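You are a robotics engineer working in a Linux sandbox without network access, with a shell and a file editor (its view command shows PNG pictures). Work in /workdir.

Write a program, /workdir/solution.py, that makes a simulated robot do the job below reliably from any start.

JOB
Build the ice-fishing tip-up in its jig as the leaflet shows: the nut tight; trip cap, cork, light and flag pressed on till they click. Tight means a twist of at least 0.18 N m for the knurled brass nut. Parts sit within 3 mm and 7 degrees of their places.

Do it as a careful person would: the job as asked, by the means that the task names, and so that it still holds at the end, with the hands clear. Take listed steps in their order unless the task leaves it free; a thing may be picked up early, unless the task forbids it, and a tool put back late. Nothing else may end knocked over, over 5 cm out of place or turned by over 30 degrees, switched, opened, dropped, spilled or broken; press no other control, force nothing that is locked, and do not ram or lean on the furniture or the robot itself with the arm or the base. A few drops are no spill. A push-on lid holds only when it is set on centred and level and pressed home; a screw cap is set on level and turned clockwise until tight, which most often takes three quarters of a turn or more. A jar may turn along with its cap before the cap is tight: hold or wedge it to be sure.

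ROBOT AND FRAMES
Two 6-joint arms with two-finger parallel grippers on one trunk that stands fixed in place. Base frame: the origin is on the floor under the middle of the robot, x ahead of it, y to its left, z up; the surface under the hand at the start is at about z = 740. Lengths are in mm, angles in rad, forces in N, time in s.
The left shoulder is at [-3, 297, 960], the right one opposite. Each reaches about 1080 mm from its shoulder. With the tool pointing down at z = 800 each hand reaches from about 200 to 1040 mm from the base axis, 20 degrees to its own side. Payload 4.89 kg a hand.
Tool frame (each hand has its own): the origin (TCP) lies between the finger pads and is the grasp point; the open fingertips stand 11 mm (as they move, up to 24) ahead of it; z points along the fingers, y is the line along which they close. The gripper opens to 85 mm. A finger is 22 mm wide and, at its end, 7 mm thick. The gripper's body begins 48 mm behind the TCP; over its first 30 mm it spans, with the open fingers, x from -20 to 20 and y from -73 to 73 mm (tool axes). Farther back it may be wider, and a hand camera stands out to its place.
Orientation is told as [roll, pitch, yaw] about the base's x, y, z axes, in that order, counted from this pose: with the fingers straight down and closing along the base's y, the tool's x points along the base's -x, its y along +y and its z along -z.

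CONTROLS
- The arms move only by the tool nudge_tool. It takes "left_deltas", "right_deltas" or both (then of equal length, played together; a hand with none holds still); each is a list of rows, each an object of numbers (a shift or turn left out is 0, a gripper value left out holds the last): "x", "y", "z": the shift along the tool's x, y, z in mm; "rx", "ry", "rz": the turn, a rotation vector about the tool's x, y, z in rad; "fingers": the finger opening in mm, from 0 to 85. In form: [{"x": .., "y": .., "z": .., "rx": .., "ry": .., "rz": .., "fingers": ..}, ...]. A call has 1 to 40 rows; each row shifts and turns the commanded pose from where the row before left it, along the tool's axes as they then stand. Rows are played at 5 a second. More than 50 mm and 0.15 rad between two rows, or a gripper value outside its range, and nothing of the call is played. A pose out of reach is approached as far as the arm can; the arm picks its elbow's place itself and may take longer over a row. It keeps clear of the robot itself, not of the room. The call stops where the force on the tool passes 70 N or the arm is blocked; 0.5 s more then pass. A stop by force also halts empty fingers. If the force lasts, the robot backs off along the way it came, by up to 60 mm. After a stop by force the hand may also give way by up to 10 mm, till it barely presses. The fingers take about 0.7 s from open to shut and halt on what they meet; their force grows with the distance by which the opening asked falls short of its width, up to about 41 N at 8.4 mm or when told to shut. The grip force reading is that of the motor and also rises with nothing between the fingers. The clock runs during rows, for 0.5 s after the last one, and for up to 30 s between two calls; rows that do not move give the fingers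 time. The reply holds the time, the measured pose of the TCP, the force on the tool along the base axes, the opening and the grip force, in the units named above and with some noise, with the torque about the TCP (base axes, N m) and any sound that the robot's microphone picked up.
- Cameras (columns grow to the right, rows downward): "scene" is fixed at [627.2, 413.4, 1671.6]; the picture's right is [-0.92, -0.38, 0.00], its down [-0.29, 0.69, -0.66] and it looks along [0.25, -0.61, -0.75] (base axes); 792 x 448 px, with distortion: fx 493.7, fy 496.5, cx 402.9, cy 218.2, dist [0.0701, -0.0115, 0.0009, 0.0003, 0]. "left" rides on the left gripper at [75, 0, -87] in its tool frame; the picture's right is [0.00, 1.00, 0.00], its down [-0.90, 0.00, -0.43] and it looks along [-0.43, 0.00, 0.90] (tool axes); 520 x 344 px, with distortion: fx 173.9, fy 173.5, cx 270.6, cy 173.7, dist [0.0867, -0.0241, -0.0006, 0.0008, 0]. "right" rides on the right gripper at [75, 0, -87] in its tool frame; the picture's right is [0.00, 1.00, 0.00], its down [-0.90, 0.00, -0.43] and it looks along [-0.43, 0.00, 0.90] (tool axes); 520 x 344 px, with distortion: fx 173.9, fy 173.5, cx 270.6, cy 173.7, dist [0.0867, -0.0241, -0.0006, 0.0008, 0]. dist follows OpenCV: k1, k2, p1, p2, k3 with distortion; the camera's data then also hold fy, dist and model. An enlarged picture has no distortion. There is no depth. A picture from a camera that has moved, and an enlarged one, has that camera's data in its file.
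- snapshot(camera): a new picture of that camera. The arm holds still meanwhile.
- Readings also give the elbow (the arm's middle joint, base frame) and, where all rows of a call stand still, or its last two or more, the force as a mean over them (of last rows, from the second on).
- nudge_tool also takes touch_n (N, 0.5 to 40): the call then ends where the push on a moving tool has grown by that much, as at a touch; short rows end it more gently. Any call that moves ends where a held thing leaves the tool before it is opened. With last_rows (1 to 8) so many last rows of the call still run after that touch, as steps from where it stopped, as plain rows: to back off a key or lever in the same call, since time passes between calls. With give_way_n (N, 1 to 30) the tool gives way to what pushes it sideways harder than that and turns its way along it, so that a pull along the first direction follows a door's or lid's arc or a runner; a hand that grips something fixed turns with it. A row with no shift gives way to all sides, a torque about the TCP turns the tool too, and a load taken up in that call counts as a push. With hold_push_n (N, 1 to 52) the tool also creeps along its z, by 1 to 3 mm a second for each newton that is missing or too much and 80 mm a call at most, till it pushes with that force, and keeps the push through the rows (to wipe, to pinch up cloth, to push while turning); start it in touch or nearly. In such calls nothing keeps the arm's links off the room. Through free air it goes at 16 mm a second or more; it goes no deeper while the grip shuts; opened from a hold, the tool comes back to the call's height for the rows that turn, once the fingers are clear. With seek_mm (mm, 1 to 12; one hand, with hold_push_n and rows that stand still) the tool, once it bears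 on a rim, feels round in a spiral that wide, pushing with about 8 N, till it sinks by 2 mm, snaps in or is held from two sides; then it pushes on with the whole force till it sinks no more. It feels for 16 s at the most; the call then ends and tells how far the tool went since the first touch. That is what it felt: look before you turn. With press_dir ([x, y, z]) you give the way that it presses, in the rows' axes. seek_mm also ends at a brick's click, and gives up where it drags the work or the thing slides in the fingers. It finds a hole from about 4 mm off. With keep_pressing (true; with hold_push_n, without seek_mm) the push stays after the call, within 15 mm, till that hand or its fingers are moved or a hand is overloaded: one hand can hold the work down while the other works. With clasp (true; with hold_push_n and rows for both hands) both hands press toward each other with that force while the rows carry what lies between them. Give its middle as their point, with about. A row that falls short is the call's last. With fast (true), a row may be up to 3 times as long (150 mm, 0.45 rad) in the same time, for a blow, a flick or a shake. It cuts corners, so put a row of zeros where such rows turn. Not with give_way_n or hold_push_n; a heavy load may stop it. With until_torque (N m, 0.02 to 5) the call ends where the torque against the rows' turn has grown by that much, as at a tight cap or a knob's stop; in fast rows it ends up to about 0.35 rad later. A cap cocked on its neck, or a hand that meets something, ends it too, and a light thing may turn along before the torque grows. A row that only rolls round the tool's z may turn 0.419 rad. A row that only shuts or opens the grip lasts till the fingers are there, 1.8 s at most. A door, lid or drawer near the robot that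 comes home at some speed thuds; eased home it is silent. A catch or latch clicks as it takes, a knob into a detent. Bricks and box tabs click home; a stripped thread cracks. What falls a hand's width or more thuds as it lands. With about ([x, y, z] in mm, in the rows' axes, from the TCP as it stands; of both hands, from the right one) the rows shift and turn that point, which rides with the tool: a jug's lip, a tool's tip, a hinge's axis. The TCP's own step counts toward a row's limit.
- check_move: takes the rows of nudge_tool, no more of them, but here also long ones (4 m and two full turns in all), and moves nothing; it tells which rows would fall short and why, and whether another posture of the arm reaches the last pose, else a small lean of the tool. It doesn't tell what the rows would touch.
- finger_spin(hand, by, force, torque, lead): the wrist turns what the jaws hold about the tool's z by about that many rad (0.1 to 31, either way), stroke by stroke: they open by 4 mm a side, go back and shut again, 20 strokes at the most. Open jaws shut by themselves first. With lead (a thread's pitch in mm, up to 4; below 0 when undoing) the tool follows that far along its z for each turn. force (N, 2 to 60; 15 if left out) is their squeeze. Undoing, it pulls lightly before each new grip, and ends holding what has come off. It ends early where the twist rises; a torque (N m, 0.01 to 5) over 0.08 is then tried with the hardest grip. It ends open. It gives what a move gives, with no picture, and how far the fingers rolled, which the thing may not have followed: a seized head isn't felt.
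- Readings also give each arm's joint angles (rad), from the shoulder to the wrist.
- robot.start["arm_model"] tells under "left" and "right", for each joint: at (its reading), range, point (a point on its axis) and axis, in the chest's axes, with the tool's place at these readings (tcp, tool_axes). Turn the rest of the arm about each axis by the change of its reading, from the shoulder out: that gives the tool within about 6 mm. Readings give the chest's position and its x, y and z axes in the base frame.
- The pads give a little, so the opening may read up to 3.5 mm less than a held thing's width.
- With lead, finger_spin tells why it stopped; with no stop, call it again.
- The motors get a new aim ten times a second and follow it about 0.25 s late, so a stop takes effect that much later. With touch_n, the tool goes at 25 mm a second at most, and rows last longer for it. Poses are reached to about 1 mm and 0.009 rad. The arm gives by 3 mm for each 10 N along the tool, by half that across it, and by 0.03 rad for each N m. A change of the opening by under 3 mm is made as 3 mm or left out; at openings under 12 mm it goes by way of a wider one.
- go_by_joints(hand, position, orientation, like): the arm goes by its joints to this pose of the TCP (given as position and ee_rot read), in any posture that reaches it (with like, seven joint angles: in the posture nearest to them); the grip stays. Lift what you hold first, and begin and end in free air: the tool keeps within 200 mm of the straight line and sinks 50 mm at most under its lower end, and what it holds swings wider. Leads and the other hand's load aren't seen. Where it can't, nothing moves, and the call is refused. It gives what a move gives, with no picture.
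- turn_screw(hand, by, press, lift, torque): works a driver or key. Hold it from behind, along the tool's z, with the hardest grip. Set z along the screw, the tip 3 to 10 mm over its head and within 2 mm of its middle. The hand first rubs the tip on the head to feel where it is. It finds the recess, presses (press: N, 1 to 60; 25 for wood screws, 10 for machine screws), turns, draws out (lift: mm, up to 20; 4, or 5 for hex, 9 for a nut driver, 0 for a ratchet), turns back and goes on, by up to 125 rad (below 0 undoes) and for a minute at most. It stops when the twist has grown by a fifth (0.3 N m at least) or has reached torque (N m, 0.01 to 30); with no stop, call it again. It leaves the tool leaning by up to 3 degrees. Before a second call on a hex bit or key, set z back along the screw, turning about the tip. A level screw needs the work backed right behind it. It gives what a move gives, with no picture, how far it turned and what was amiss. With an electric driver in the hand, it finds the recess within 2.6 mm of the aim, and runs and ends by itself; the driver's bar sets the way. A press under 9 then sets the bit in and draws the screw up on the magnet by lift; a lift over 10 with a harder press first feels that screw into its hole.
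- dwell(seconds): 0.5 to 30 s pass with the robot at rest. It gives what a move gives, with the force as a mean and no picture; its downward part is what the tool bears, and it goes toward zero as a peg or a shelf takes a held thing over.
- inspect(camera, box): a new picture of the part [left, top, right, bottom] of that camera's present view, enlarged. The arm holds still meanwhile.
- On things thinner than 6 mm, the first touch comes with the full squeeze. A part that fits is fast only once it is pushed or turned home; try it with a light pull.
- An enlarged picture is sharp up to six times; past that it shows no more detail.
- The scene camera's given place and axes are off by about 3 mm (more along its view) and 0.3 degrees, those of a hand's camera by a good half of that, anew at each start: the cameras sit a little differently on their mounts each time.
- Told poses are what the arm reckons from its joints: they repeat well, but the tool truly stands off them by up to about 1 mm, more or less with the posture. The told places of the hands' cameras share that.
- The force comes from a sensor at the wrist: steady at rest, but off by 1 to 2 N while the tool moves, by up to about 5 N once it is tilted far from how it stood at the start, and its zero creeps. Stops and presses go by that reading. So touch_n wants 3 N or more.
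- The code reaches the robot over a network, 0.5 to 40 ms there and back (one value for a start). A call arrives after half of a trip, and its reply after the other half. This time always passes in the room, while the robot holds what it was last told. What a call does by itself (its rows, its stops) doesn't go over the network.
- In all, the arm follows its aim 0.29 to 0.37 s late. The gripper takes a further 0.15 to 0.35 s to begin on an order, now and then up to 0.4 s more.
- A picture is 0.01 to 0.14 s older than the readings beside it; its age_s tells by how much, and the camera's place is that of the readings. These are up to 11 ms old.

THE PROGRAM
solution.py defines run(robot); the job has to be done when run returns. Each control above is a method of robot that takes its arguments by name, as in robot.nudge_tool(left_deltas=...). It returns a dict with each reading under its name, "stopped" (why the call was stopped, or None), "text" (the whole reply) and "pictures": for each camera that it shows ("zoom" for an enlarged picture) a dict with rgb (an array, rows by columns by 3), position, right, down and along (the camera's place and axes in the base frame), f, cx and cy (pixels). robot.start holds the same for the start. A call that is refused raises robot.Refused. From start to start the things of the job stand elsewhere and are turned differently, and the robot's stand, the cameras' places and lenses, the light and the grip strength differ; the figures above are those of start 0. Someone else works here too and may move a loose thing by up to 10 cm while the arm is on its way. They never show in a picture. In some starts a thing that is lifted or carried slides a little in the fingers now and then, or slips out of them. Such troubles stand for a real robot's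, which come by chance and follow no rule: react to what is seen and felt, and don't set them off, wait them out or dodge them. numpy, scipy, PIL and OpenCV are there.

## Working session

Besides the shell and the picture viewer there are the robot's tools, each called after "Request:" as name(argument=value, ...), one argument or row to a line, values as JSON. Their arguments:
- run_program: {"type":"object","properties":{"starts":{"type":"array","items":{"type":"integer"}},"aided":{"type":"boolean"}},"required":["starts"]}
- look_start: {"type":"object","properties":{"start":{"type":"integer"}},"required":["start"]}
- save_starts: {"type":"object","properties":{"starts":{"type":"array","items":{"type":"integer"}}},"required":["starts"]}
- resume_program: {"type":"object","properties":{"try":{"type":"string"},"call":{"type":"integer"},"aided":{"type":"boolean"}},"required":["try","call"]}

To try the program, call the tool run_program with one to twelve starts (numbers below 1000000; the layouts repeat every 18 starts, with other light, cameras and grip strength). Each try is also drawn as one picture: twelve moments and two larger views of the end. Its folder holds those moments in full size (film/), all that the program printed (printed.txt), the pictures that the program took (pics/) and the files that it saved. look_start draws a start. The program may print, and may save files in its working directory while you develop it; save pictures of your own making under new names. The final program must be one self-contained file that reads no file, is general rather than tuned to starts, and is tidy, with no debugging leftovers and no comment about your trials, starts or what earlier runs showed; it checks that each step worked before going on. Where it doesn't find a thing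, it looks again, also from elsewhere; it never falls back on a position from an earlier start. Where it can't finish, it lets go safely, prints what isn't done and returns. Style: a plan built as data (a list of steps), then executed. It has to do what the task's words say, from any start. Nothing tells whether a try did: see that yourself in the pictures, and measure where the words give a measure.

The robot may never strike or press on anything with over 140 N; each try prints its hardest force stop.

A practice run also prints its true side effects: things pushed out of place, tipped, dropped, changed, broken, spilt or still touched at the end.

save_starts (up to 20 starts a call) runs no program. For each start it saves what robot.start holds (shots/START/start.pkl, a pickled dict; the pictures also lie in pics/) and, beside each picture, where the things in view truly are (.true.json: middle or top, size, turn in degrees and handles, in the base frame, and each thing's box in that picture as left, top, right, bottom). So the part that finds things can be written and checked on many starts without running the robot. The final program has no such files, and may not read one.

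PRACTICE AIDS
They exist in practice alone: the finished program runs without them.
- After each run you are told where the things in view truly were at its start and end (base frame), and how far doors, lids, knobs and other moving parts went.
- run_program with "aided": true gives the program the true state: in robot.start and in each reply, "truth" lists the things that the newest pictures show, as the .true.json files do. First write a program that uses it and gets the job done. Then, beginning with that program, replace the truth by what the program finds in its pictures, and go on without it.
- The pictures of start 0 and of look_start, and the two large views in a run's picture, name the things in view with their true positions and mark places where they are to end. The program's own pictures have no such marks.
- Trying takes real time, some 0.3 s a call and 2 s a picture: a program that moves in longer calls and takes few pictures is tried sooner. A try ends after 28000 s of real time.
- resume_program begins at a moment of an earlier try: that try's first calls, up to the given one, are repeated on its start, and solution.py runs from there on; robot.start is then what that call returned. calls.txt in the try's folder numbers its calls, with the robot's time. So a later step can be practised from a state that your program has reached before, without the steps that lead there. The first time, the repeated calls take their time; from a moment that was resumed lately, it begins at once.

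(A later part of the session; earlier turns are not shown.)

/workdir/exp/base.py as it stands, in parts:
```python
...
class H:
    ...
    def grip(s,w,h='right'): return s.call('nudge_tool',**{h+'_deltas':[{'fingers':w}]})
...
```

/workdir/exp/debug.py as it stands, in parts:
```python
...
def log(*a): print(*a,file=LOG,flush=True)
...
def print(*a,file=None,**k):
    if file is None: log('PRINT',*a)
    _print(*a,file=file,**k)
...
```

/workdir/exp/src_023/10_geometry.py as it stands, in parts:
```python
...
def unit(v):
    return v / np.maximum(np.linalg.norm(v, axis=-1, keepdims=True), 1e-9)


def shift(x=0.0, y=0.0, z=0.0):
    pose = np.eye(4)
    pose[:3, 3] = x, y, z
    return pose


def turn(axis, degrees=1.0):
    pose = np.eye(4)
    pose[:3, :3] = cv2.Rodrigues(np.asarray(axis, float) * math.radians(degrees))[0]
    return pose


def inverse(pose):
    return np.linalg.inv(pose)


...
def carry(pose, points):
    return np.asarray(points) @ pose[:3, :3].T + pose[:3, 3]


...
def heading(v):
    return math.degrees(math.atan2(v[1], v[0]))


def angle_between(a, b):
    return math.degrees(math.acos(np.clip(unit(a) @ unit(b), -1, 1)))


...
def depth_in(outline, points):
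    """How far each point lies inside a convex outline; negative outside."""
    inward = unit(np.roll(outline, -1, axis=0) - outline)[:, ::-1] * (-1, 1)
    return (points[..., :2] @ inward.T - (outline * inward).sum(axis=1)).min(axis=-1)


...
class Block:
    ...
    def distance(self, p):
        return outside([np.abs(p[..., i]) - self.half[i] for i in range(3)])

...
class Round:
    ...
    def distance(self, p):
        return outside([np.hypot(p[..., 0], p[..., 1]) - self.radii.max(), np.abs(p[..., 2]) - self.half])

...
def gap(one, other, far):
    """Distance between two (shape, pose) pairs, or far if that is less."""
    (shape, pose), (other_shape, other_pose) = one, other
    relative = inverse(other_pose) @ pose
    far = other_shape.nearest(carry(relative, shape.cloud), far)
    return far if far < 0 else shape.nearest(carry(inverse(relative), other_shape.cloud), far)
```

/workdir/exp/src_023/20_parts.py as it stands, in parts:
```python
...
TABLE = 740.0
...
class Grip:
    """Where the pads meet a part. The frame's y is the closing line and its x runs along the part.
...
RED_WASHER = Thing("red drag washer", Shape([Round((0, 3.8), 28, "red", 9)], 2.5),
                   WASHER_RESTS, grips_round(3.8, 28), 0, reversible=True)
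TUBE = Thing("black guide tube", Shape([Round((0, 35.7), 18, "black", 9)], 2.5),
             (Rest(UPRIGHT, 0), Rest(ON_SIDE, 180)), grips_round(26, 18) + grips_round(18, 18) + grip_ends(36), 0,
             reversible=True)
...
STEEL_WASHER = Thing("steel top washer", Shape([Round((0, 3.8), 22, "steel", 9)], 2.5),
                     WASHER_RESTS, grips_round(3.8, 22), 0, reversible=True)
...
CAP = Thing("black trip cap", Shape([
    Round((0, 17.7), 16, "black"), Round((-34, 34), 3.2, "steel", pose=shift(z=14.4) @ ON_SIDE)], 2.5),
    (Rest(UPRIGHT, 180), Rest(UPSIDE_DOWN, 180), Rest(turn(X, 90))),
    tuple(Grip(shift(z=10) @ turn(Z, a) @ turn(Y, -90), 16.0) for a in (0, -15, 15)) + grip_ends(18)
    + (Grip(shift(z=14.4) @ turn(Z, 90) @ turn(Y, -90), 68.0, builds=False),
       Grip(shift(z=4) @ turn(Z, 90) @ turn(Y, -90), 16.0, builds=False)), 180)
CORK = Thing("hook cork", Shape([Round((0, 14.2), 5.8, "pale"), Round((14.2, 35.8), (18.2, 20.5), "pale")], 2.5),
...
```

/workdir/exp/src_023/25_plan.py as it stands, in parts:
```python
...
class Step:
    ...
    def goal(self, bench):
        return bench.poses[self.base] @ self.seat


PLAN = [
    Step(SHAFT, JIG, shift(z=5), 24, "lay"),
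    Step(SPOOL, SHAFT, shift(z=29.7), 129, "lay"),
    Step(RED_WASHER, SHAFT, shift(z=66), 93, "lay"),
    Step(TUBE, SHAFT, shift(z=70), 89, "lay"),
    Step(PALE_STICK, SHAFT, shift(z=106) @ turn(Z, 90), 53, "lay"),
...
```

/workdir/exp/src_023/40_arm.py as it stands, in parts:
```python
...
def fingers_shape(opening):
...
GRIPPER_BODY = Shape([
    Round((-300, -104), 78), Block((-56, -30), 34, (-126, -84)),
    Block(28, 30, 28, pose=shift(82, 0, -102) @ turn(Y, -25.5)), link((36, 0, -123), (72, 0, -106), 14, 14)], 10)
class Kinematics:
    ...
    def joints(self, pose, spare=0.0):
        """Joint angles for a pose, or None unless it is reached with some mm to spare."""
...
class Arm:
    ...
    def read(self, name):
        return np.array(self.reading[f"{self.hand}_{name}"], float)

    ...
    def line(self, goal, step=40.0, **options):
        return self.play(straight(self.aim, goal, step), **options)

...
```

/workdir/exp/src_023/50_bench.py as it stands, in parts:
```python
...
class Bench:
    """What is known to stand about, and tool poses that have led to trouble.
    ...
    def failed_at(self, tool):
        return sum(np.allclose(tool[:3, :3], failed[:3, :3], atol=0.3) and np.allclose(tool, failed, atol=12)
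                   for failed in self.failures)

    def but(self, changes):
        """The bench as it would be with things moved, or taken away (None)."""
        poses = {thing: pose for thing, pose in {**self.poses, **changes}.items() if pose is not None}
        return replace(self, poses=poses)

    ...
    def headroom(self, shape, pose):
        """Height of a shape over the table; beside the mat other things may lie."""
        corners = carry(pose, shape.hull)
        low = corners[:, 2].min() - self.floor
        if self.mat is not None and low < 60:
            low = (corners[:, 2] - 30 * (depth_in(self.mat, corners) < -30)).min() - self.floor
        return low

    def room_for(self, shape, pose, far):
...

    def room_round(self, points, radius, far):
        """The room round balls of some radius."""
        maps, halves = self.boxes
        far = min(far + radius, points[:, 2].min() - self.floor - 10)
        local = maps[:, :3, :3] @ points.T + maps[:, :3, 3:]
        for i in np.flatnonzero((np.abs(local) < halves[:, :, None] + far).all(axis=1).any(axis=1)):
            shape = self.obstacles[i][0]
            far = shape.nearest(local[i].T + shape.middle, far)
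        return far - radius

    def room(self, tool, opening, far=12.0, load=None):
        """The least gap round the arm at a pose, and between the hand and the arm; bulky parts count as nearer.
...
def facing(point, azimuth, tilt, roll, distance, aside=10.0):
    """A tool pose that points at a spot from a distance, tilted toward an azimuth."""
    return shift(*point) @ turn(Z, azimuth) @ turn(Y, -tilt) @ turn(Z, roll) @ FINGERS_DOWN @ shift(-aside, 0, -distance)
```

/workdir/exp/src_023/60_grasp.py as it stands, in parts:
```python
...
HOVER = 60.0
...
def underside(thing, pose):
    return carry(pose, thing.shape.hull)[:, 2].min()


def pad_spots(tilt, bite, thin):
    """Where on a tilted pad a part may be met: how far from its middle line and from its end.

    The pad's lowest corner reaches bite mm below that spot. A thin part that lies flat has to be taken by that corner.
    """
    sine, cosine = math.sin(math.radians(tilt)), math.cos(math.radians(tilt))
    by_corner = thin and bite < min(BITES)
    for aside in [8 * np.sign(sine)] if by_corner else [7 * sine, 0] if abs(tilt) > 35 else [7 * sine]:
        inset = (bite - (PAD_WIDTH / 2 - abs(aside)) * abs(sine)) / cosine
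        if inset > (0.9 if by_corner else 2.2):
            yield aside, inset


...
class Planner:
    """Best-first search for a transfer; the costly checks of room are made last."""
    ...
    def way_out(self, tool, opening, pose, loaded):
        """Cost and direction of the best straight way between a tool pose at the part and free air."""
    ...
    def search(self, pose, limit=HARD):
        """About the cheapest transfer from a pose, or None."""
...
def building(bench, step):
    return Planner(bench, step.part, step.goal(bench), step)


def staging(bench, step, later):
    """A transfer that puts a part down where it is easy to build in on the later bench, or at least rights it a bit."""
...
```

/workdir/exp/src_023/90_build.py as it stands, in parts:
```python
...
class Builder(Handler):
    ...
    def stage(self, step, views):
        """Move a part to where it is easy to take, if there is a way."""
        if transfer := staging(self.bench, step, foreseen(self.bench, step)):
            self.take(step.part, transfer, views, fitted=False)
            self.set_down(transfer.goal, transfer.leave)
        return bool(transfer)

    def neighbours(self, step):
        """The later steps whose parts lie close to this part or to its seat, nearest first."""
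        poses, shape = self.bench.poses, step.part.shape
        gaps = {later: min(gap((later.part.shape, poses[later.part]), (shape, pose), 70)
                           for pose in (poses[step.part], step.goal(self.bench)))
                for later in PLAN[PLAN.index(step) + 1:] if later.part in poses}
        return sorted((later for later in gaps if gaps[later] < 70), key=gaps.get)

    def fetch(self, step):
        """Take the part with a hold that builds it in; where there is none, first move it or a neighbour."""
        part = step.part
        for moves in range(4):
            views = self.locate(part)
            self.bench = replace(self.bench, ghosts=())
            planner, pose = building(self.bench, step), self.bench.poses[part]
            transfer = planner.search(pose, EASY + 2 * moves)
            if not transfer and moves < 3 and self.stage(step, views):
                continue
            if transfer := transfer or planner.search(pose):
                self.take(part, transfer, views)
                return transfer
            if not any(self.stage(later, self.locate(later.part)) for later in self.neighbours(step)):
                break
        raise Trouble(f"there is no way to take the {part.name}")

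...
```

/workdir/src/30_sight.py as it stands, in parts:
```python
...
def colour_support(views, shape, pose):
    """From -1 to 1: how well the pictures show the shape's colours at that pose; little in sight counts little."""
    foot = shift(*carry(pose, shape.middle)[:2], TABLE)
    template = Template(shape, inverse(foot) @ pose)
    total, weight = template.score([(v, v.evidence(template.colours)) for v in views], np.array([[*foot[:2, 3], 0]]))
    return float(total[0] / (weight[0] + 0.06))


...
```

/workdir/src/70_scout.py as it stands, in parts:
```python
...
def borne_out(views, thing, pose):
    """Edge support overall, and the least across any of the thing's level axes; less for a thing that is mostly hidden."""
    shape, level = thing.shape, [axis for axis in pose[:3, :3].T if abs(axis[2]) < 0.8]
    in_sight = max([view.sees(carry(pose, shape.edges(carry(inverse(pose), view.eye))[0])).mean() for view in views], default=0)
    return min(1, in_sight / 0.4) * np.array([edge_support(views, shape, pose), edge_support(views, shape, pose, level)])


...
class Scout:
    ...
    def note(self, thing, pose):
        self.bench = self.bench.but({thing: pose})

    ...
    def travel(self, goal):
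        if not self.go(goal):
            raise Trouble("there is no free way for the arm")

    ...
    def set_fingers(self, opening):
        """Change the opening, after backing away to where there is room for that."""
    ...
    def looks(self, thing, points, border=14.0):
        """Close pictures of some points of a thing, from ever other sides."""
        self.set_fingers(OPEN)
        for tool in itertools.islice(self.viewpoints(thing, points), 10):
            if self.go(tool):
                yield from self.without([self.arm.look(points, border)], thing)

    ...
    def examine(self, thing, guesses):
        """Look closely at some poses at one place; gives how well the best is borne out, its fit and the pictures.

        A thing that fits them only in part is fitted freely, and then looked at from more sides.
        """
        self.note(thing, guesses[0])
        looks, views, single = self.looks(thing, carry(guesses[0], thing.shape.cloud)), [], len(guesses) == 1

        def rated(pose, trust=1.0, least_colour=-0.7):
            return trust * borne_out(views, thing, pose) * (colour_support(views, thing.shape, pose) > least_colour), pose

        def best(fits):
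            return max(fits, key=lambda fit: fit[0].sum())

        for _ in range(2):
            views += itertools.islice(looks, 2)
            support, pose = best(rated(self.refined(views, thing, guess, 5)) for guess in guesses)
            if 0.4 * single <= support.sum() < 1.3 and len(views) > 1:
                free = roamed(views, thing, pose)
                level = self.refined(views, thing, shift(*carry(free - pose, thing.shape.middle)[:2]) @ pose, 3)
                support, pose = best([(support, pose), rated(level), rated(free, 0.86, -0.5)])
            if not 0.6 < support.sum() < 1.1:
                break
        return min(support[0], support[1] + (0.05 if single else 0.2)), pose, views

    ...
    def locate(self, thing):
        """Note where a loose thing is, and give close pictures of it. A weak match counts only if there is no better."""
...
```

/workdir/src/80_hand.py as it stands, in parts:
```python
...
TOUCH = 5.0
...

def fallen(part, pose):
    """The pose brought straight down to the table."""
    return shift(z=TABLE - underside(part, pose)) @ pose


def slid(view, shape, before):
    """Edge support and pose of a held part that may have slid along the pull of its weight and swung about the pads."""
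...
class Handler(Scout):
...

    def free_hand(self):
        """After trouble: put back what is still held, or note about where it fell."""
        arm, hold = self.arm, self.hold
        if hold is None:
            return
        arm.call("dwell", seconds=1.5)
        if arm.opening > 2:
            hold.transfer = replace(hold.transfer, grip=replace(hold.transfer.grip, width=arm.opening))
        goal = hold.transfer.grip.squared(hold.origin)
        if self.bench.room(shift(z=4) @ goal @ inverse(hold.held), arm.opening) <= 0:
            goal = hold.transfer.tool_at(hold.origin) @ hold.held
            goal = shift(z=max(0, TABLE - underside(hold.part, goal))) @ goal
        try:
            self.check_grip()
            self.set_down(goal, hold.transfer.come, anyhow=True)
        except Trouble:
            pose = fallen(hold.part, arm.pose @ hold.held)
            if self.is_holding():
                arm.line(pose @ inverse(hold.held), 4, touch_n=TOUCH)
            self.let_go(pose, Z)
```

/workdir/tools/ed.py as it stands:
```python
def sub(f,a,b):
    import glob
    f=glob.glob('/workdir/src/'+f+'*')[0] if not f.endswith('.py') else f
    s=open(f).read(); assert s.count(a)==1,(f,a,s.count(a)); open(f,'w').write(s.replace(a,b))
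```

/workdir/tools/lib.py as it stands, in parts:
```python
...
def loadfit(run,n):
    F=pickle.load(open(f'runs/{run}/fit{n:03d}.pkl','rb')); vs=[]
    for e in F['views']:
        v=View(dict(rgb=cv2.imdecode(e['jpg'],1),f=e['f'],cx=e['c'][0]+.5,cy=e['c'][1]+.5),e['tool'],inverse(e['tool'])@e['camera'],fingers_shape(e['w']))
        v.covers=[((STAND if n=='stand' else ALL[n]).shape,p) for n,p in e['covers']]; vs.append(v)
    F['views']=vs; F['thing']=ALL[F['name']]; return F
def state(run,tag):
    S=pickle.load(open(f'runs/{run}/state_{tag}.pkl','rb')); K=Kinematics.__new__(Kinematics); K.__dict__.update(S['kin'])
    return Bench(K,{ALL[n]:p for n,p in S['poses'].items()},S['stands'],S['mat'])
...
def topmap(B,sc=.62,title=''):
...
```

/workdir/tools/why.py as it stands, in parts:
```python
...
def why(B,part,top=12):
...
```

View /tmp/v.jpg

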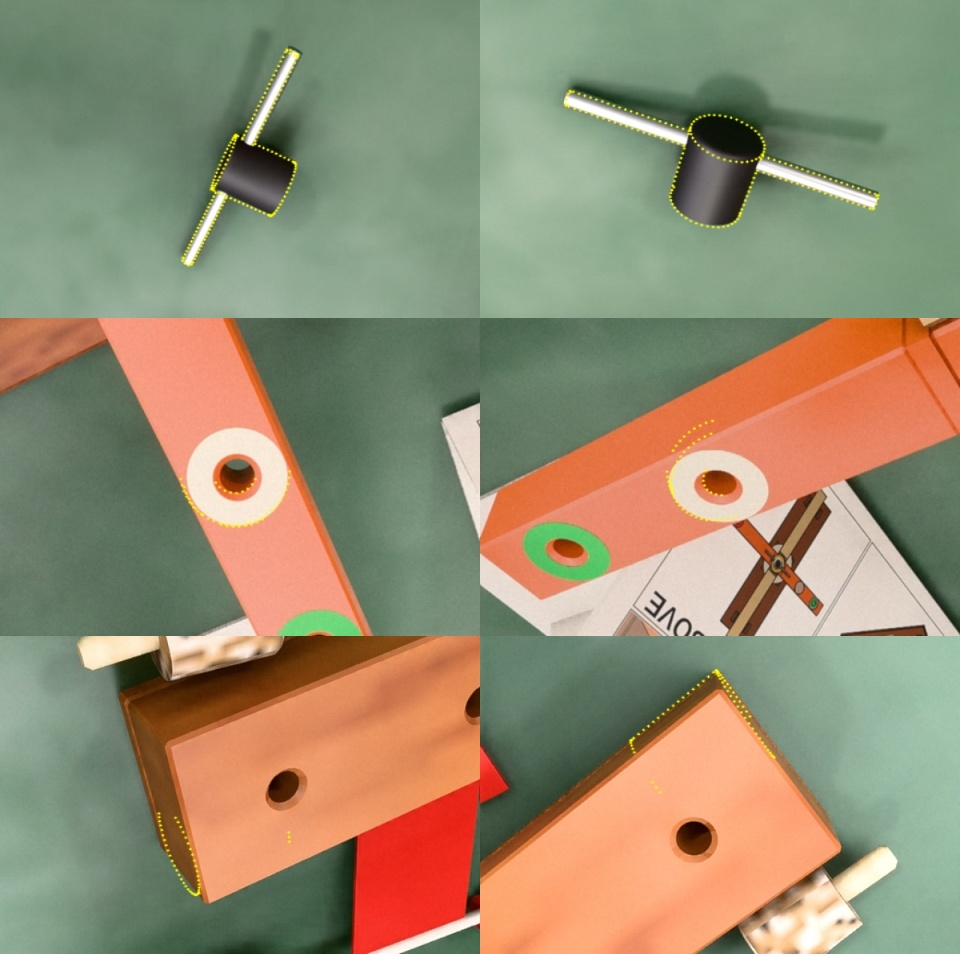

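```bash
cd /workdir && cat /tmp/tsl_new.txt; cat > /tmp/e6.py <<'E'
exec(open('tools/ed.py').read())
sub('50','''    def room_round(self''','''    def sunk_share(self, shape, pose):
        """The share of a shape that would lie inside other things."""
        points = carry(pose, shape.cloud)
        return np.any([other.distance(carry(inverse(place), points)) < -1 for other, place in self.covers], axis=0).mean()

    def room_round(self''')
sub('70','''        looks, views, single = self.looks(thing, carry(guesses[0], thing.shape.cloud)), [], len(guesses) == 1
''','''        looks, views = self.looks(thing, carry(guesses[0], thing.shape.cloud)), []
        others, single = self.bench.but({thing: None}), len(guesses) == 1
''')
sub('70','''            return trust * borne_out(views, thing, pose) * (colour_support(views, thing.shape, pose) > least_colour), pose
''','''            possible = colour_support(views, thing.shape, pose) > least_colour and others.sunk_share(thing.shape, pose) < 0.42
            return possible * trust * borne_out(views, thing, pose), pose
''')
sub('20','''    + (Grip(shift(z=14.4) @ turn(Z, 90) @ turn(Y, -90), 68.0, builds=False),
       Grip(shift(z=4) @ turn(Z, 90) @ turn(Y, -90), 16.0, builds=False)), 180)''','''    + tuple(Grip(shift(z=z) @ turn(Z, a) @ turn(Y, -90), width, builds=False)
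            for z, width in ((14.4, 68.0), (4, 16.0)) for a in (80, 85, 90, 95, 100)), 180)''')
s=open('src/60_grasp.py').read()
s+='''

def strokes(bench, part, pose):
    """Shifts that bring a part to where it has more room or is nearer, over free ground; best first."""
    middle, ranked = carry(pose, part.shape.middle), []
    for azimuth, length in itertools.product(range(0, 360, 30), (45, 80, 120)):
        way = carry(turn(Z, azimuth), X * length)
        rooms = [bench.room_for(part.shape, shift(*way * share + 2 * Z) @ pose, 40) for share in np.linspace(12 / length, 1, 9)]
        remote = max(0, np.linalg.norm((middle + way - bench.kinematics.base)[:2]) - 800)
        if min(rooms) > 0 and depth_in(bench.mat, middle + way) > 50:
            ranked.append((0.3 * remote + 0.05 * length - bench.room_for(part.shape, fallen(part, shift(*way) @ pose), 40), way))
    return [way for _, way in sorted(ranked, key=lambda entry: entry[0])]


def raking(bench, part):
    """Tool poses for pushing a part along with the shut fingertips: above, behind it, at the end and away; or None."""
    pose, fingers = bench.poses[part], fingers_shape(0)
    planner, middle = Planner(bench, part, pose), carry(pose, part.shape.middle)
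    floor = np.array([*middle[:2], max(TABLE, underside(part, pose)) + 1])
    azimuth = heading(middle - bench.kinematics.base)
    slants = [(0, 0)] + list(itertools.product((15, 30, 45, 60), (0, -40, 40, -80, 80)))
    for way in strokes(planner.bench, part, pose):
        for (tilt, side), roll in itertools.product(slants, (0, 90, -90, 180)):
            tool = facing(floor, azimuth + side if tilt else heading(way), tilt, roll, 0, 0)
            corners = carry(tool, fingers.hull)
            tips = corners[corners[:, 2] < corners[:, 2].min() + 1].mean(axis=0)
            behind = (shift(*floor - tips - unit(way) * back) @ tool for back in range(8, 200, 3))
            first = next(tool for tool in behind if gap((fingers, tool), (part.shape, pose), 4) > 3)
            path = [shift(*way * share) @ first for share in np.linspace(0, 1, 7)]
            if not bench.failed_at(first) and all(planner.bench.room(shift(z=0.5) @ tool, 0) > 0.8 for tool in path):
                come, leave = planner.way_out(first, 0, pose, False), planner.way_out(path[-1], 0, shift(*way) @ pose, False)
                if come[0] + leave[0] < math.inf:
                    return shift(*come[1] * HOVER) @ first, first, path[-1], shift(*leave[1] * HOVER) @ path[-1]
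    return None
'''
open('src/60_grasp.py','w').write(s)
f='''def fallen(part, pose):
    """The pose brought straight down to the table."""
    return shift(z=TABLE - underside(part, pose)) @ pose


'''
sub('80',f,'')
sub('60','def pad_spots(',f+'def pad_spots(')
sub('80','''    def free_hand(self):''','''    def rake(self, part):
        """Push a part to a better place with the shut fingertips, if there is a way."""
        if not (poses := raking(self.bench, part)):
            return False
        arm, (above, first, last, away) = self.arm, poses
        self.bench = replace(self.bench, failures=self.bench.failures + (first,))
        self.set_fingers(0)
        self.travel(above)
        if not arm.line(first, 6, touch_n=TOUCH) and arm.line(shift(z=-5) @ first, 0.5, touch_n=3.5):
            arm.line(shift(z=1) @ arm.aim)
        start = arm.aim
        if np.linalg.norm((start - first)[:3, 3]) < 6:
            arm.line(last @ inverse(first) @ start, 4, touch_n=2 * TOUCH)
            self.note(part, fallen(part, shift(*(arm.aim - start)[:3, 3]) @ self.bench.poses[part]))
        arm.line((above @ inverse(first) if arm.aim is start else away @ inverse(last)) @ arm.aim, 12, touch_n=2 * TOUCH)
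        return True

    def free_hand(self):''')
sub('90','''    def neighbours(self, step):
        """The later steps whose parts lie close to this part or to its seat, nearest first."""
        poses, shape = self.bench.poses, step.part.shape
        gaps = {later: min(gap((later.part.shape, poses[later.part]), (shape, pose), 70)
                           for pose in (poses[step.part], step.goal(self.bench)))
                for later in PLAN[PLAN.index(step) + 1:] if later.part in poses}
        return sorted((later for later in gaps if gaps[later] < 70), key=gaps.get)
''','''    def make_way(self, step):
        """Move a later part that lies close to this one or to its seat, if that can help; or else push this one elsewhere."""
        poses, shape = self.bench.poses, step.part.shape
        gaps = {later: min(gap((later.part.shape, poses[later.part]), (shape, pose), 70)
                           for pose in (poses[step.part], step.goal(self.bench)))
                for later in PLAN[PLAN.index(step) + 1:] if later.part in poses}
        near = sorted((later for later in gaps if gaps[later] < 70), key=gaps.get)
        bare = self.bench.but({later.part: None for later in near})
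        helps = near and (building(bare, step).search(poses[step.part]) or staging(bare, step, bare))
        return helps and any(self.stage(later, self.locate(later.part)) for later in near) or self.rake(step.part)
''')
sub('90','''            if not any(self.stage(later, self.locate(later.part)) for later in self.neighbours(step)):
''','''            if not self.make_way(step):
''')
E
python /tmp/e6.py; cat > /tmp/c1.py <<'E'
exec(open('tools/why.py').read().split("if __name__")[0])
import re
def lastfit(run,word):
    n=[int(m[1]) for l in open(f'runs/{run}/log.txt') if (m:=re.match(rf'FIT (\d+) confirm {word}',l))][-1]; return loadfit(run,n)['out']
for run,part,k in (('022_start5',RED_WASHER,2),('026_start3',RED_WASHER,2),('026_start17',TUBE,3),('026_start4',STEEL_WASHER,6),('026_start0',CAP,8)):
    B=state(run,f'build{k}'); P=lastfit(run,part.name.split()[-1]); B=B.but({part:P}); st=PLAN[k]
    t=time.time(); tr=staging(B,st,B); print(run,P[:3,3],P[2,:3],'staging',tr and (tr.cost,tr.grip.width,tr.goal[2,:3]),time.time()-t)
    t=time.time(); r=raking(B,part); print('   rake',time.time()-t, r and (r[1][:3,3],(r[2]-r[1])[:3,3],angle_between(r[1][:3,2],-Z),heading(r[1][:3,2]),heading(r[1][:3,1])))
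for run,n in (('026_start7',51),('026_start12',67),('026_start6',3)):
    F=loadfit(run,n); B=Bench(None,dict(enumerate([]))); B.__dict__['covers']=F['views'][0].covers; print(run,B.sunk_share(F['thing'].shape,F['out']))
E
python /tmp/c1.py
```

```text
022_start5 [ 899.99 -189.21  744.13] [-0.  0.  1.] staging None 20.44184970855713
   rake 3.485532283782959 None
026_start3 [ 891.39 -181.86  745.46] [-0.02 -0.    1.  ] staging None 73.38617205619812
   rake 3.8220303058624268 (array([ 859.98, -164.56,  767.96]), array([ 38.97, -22.5 ,   0.  ]), 44.999999999999986, -24.012001751886977, -24.012001751886974)
026_start17 [ 923.76 -355.27  753.82] [-1. -0. -0.] staging None 123.4011459350586
   rake 3.888063669204712 (array([ 863.37, -347.01,  767.62]), array([45.,  0.,  0.]), 45.0, 4.966290834854266, -175.03370916514572)
026_start4 [939.38 -78.46 739.52] [0. 0. 1.] staging None 2.295750141143799
   rake 2.583815097808838 None
026_start0 [ 805.11 -433.92  747.81] [-0.17  0.99 -0.02] staging (np.float64(4.947438726320712), 68.0, array([0., 0., 1.])) 1.4891440868377686
   rake 0.13420867919921875 (array([ 822.62, -431.42,  764.8 ]), array([-45.,   0.,   0.]), 0.0, 0.0, -90.00000000000001)
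026_start7 0.571917808219178
026_start12 0.6048237476808905
026_start6 0.14553014553014554
```

```bash
cd /workdir && sed -i 's/sunk_share(thing.shape, pose) < 0.42/sunk_share(thing.shape, pose) < 0.35/' src/70_scout.py; cat > /tmp/c4.py <<'E'
exec(open('/tmp/c1.py').read().split("for run,part")[0])
ims=[]
for run,part,k in (('022_start5',RED_WASHER,2),('026_start3',RED_WASHER,2),('026_start17',TUBE,3),('026_start4',STEEL_WASHER,6)):
    B=state(run,f'build{k}'); pose=lastfit(run,part.name.split()[-1]); B=B.but({part:pose}); ims.append(topmap(B,.55,run)[100:,60:440])
    fingers=fingers_shape(0); planner, middle = Planner(B, part, pose), carry(pose, part.shape.middle); b=planner.bench
    floor = np.array([*middle[:2], max(TABLE, underside(part, pose)) + 1]); azimuth = heading(middle - B.kinematics.base)
    slants = [(0, 0)] + list(itertools.product((15, 30, 45, 60), (0, -40, 40, -80, 80))); print(run)
    for way in strokes(b, part, pose)[:6]:
        c=collections.Counter()
        for (tilt, side), roll in itertools.product(slants, (0, 90, -90, 180)):
            tool = facing(floor, azimuth + side if tilt else heading(way), tilt, roll, 0, 0)
            corners = carry(tool, fingers.hull); tips = corners[corners[:, 2] < corners[:, 2].min() + 1].mean(axis=0)
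            behind = (shift(*floor - tips - unit(way) * back) @ tool for back in range(8, 200, 3))
            first = next(tool for tool in behind if gap((fingers, tool), (part.shape, pose), 4) > 3); r='ok'
            for i,share in enumerate(np.linspace(0,1,7)):
                T=shift(*way*share+.5*Z)@first
                rs=dict(reach=1 if B.kinematics.joints(T) is not None else -1,head=b.headroom(fingers,T),fing=b.room_for(fingers,T,7),body=min(b.headroom(GRIPPER_BODY,T),b.room_for(GRIPPER_BODY,T,12))-5,arm=b.room(T,0))
                r=next((k+str(min(i,1)) for k,v in rs.items() if v<=.8),'ok')
                if r!='ok': break
            c[r]+=1
        print('  ',np.round(way),dict(c))
cv2.imwrite('/tmp/maps.png',np.hstack(ims)[:,:,::-1])
E
python /tmp/c4.py; cat /tmp/tsl_new.txt
```

```text
022_start5
   [-104.   60.    0.] {'fing0': 83, 'reach0': 1}
   [-120.    0.    0.] {'reach0': 3, 'body0': 12, 'fing0': 69}
   [-80.   0.   0.] {'reach0': 3, 'body0': 12, 'fing0': 69}
   [-69.  40.   0.] {'fing0': 83, 'reach0': 1}
   [-45.   0.   0.] {'reach0': 3, 'body0': 12, 'fing0': 69}
   [-39.  22.   0.] {'fing0': 83, 'reach0': 1}
026_start3
   [-80.   0.   0.] {'fing0': 67, 'body1': 1, 'body0': 14, 'reach0': 2}
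   [-120.    0.    0.] {'fing0': 67, 'body1': 1, 'body0': 14, 'reach0': 2}
   [-69.  40.   0.] {'fing0': 81, 'reach0': 1, 'body0': 2}
   [-104.   60.    0.] {'fing0': 81, 'reach0': 1, 'body0': 2}
   [-45.   0.   0.] {'fing0': 67, 'body1': 1, 'body0': 14, 'reach0': 2}
   [-39.  22.   0.] {'fing0': 81, 'reach0': 1, 'body0': 2}
026_start17
   [-120.    0.    0.] {'reach0': 3, 'body1': 4, 'fing1': 3, 'fing0': 51, 'body0': 23}
   [-80.   0.   0.] {'reach0': 3, 'body1': 4, 'fing1': 3, 'fing0': 51, 'body0': 23}
   [  60. -104.    0.] {'fing0': 78, 'reach0': 6}
   [-69.  40.   0.] {'fing0': 58, 'body0': 20, 'body1': 1, 'fing1': 4, 'reach0': 1}
   [-45.   0.   0.] {'reach0': 3, 'body1': 4, 'fing1': 3, 'fing0': 51, 'body0': 23}
   [ 69. -40.   0.] {'fing0': 71, 'reach0': 2, 'body1': 3, 'body0': 4, 'fing1': 4}
026_start4
   [-69. -40.   0.] {'reach0': 41, 'fing0': 43}
   [-104.  -60.    0.] {'reach0': 41, 'fing0': 43}
   [-39. -23.   0.] {'reach0': 41, 'fing0': 43}
   [-23. -39.   0.] {'reach0': 40, 'fing0': 44}
   [-22.  39.   0.] {'reach0': 37, 'fing0': 47}
   [-40. -69.   0.] {'reach0': 40, 'fing0': 44}
```

View /tmp/maps.png

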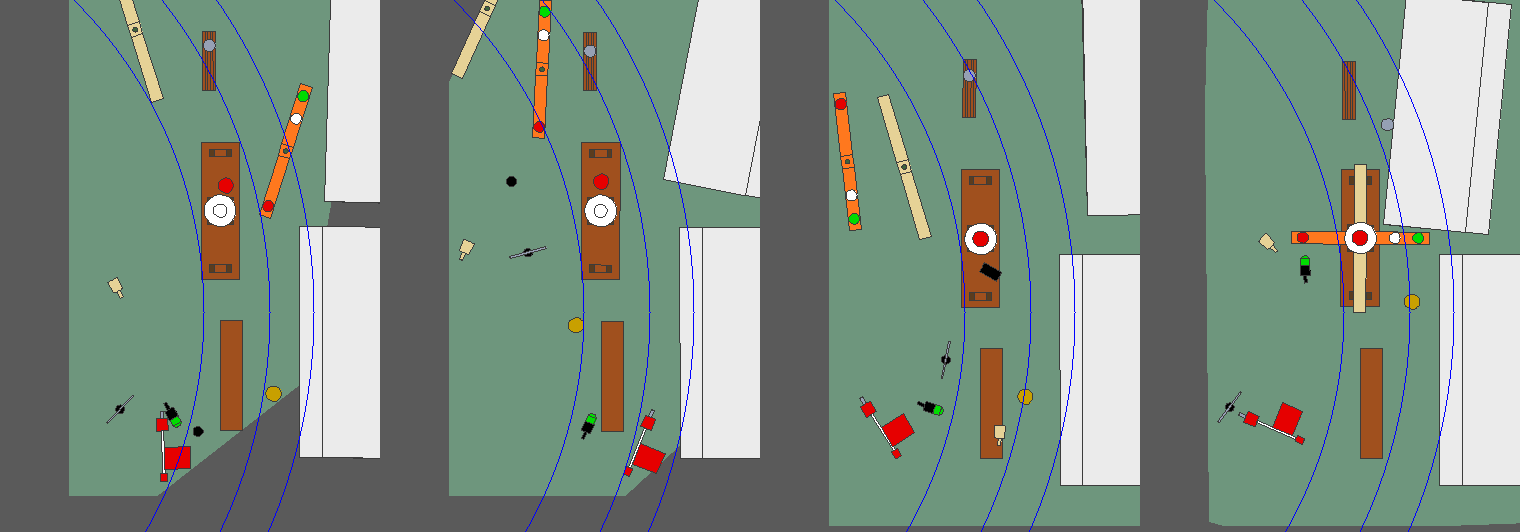

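```bash
cd /workdir; ls; cat /tmp/tsl_new.txt; ps aux | grep python | head; wc -l src/*.py
```

```text
__pycache__
exp
log.txt
pics
runs
shots
solution.py
src
start0
tools
agent    10319  0.0  0.0   4156  2560 ?        R    02:10   0:00 grep python
   275 src/10_geometry.py
   157 src/20_parts.py
    35 src/25_plan.py
   338 src/30_sight.py
   212 src/40_arm.py
   165 src/50_bench.py
   302 src/60_grasp.py
   301 src/70_scout.py
   224 src/80_hand.py
   308 src/90_build.py
  2317 total
```

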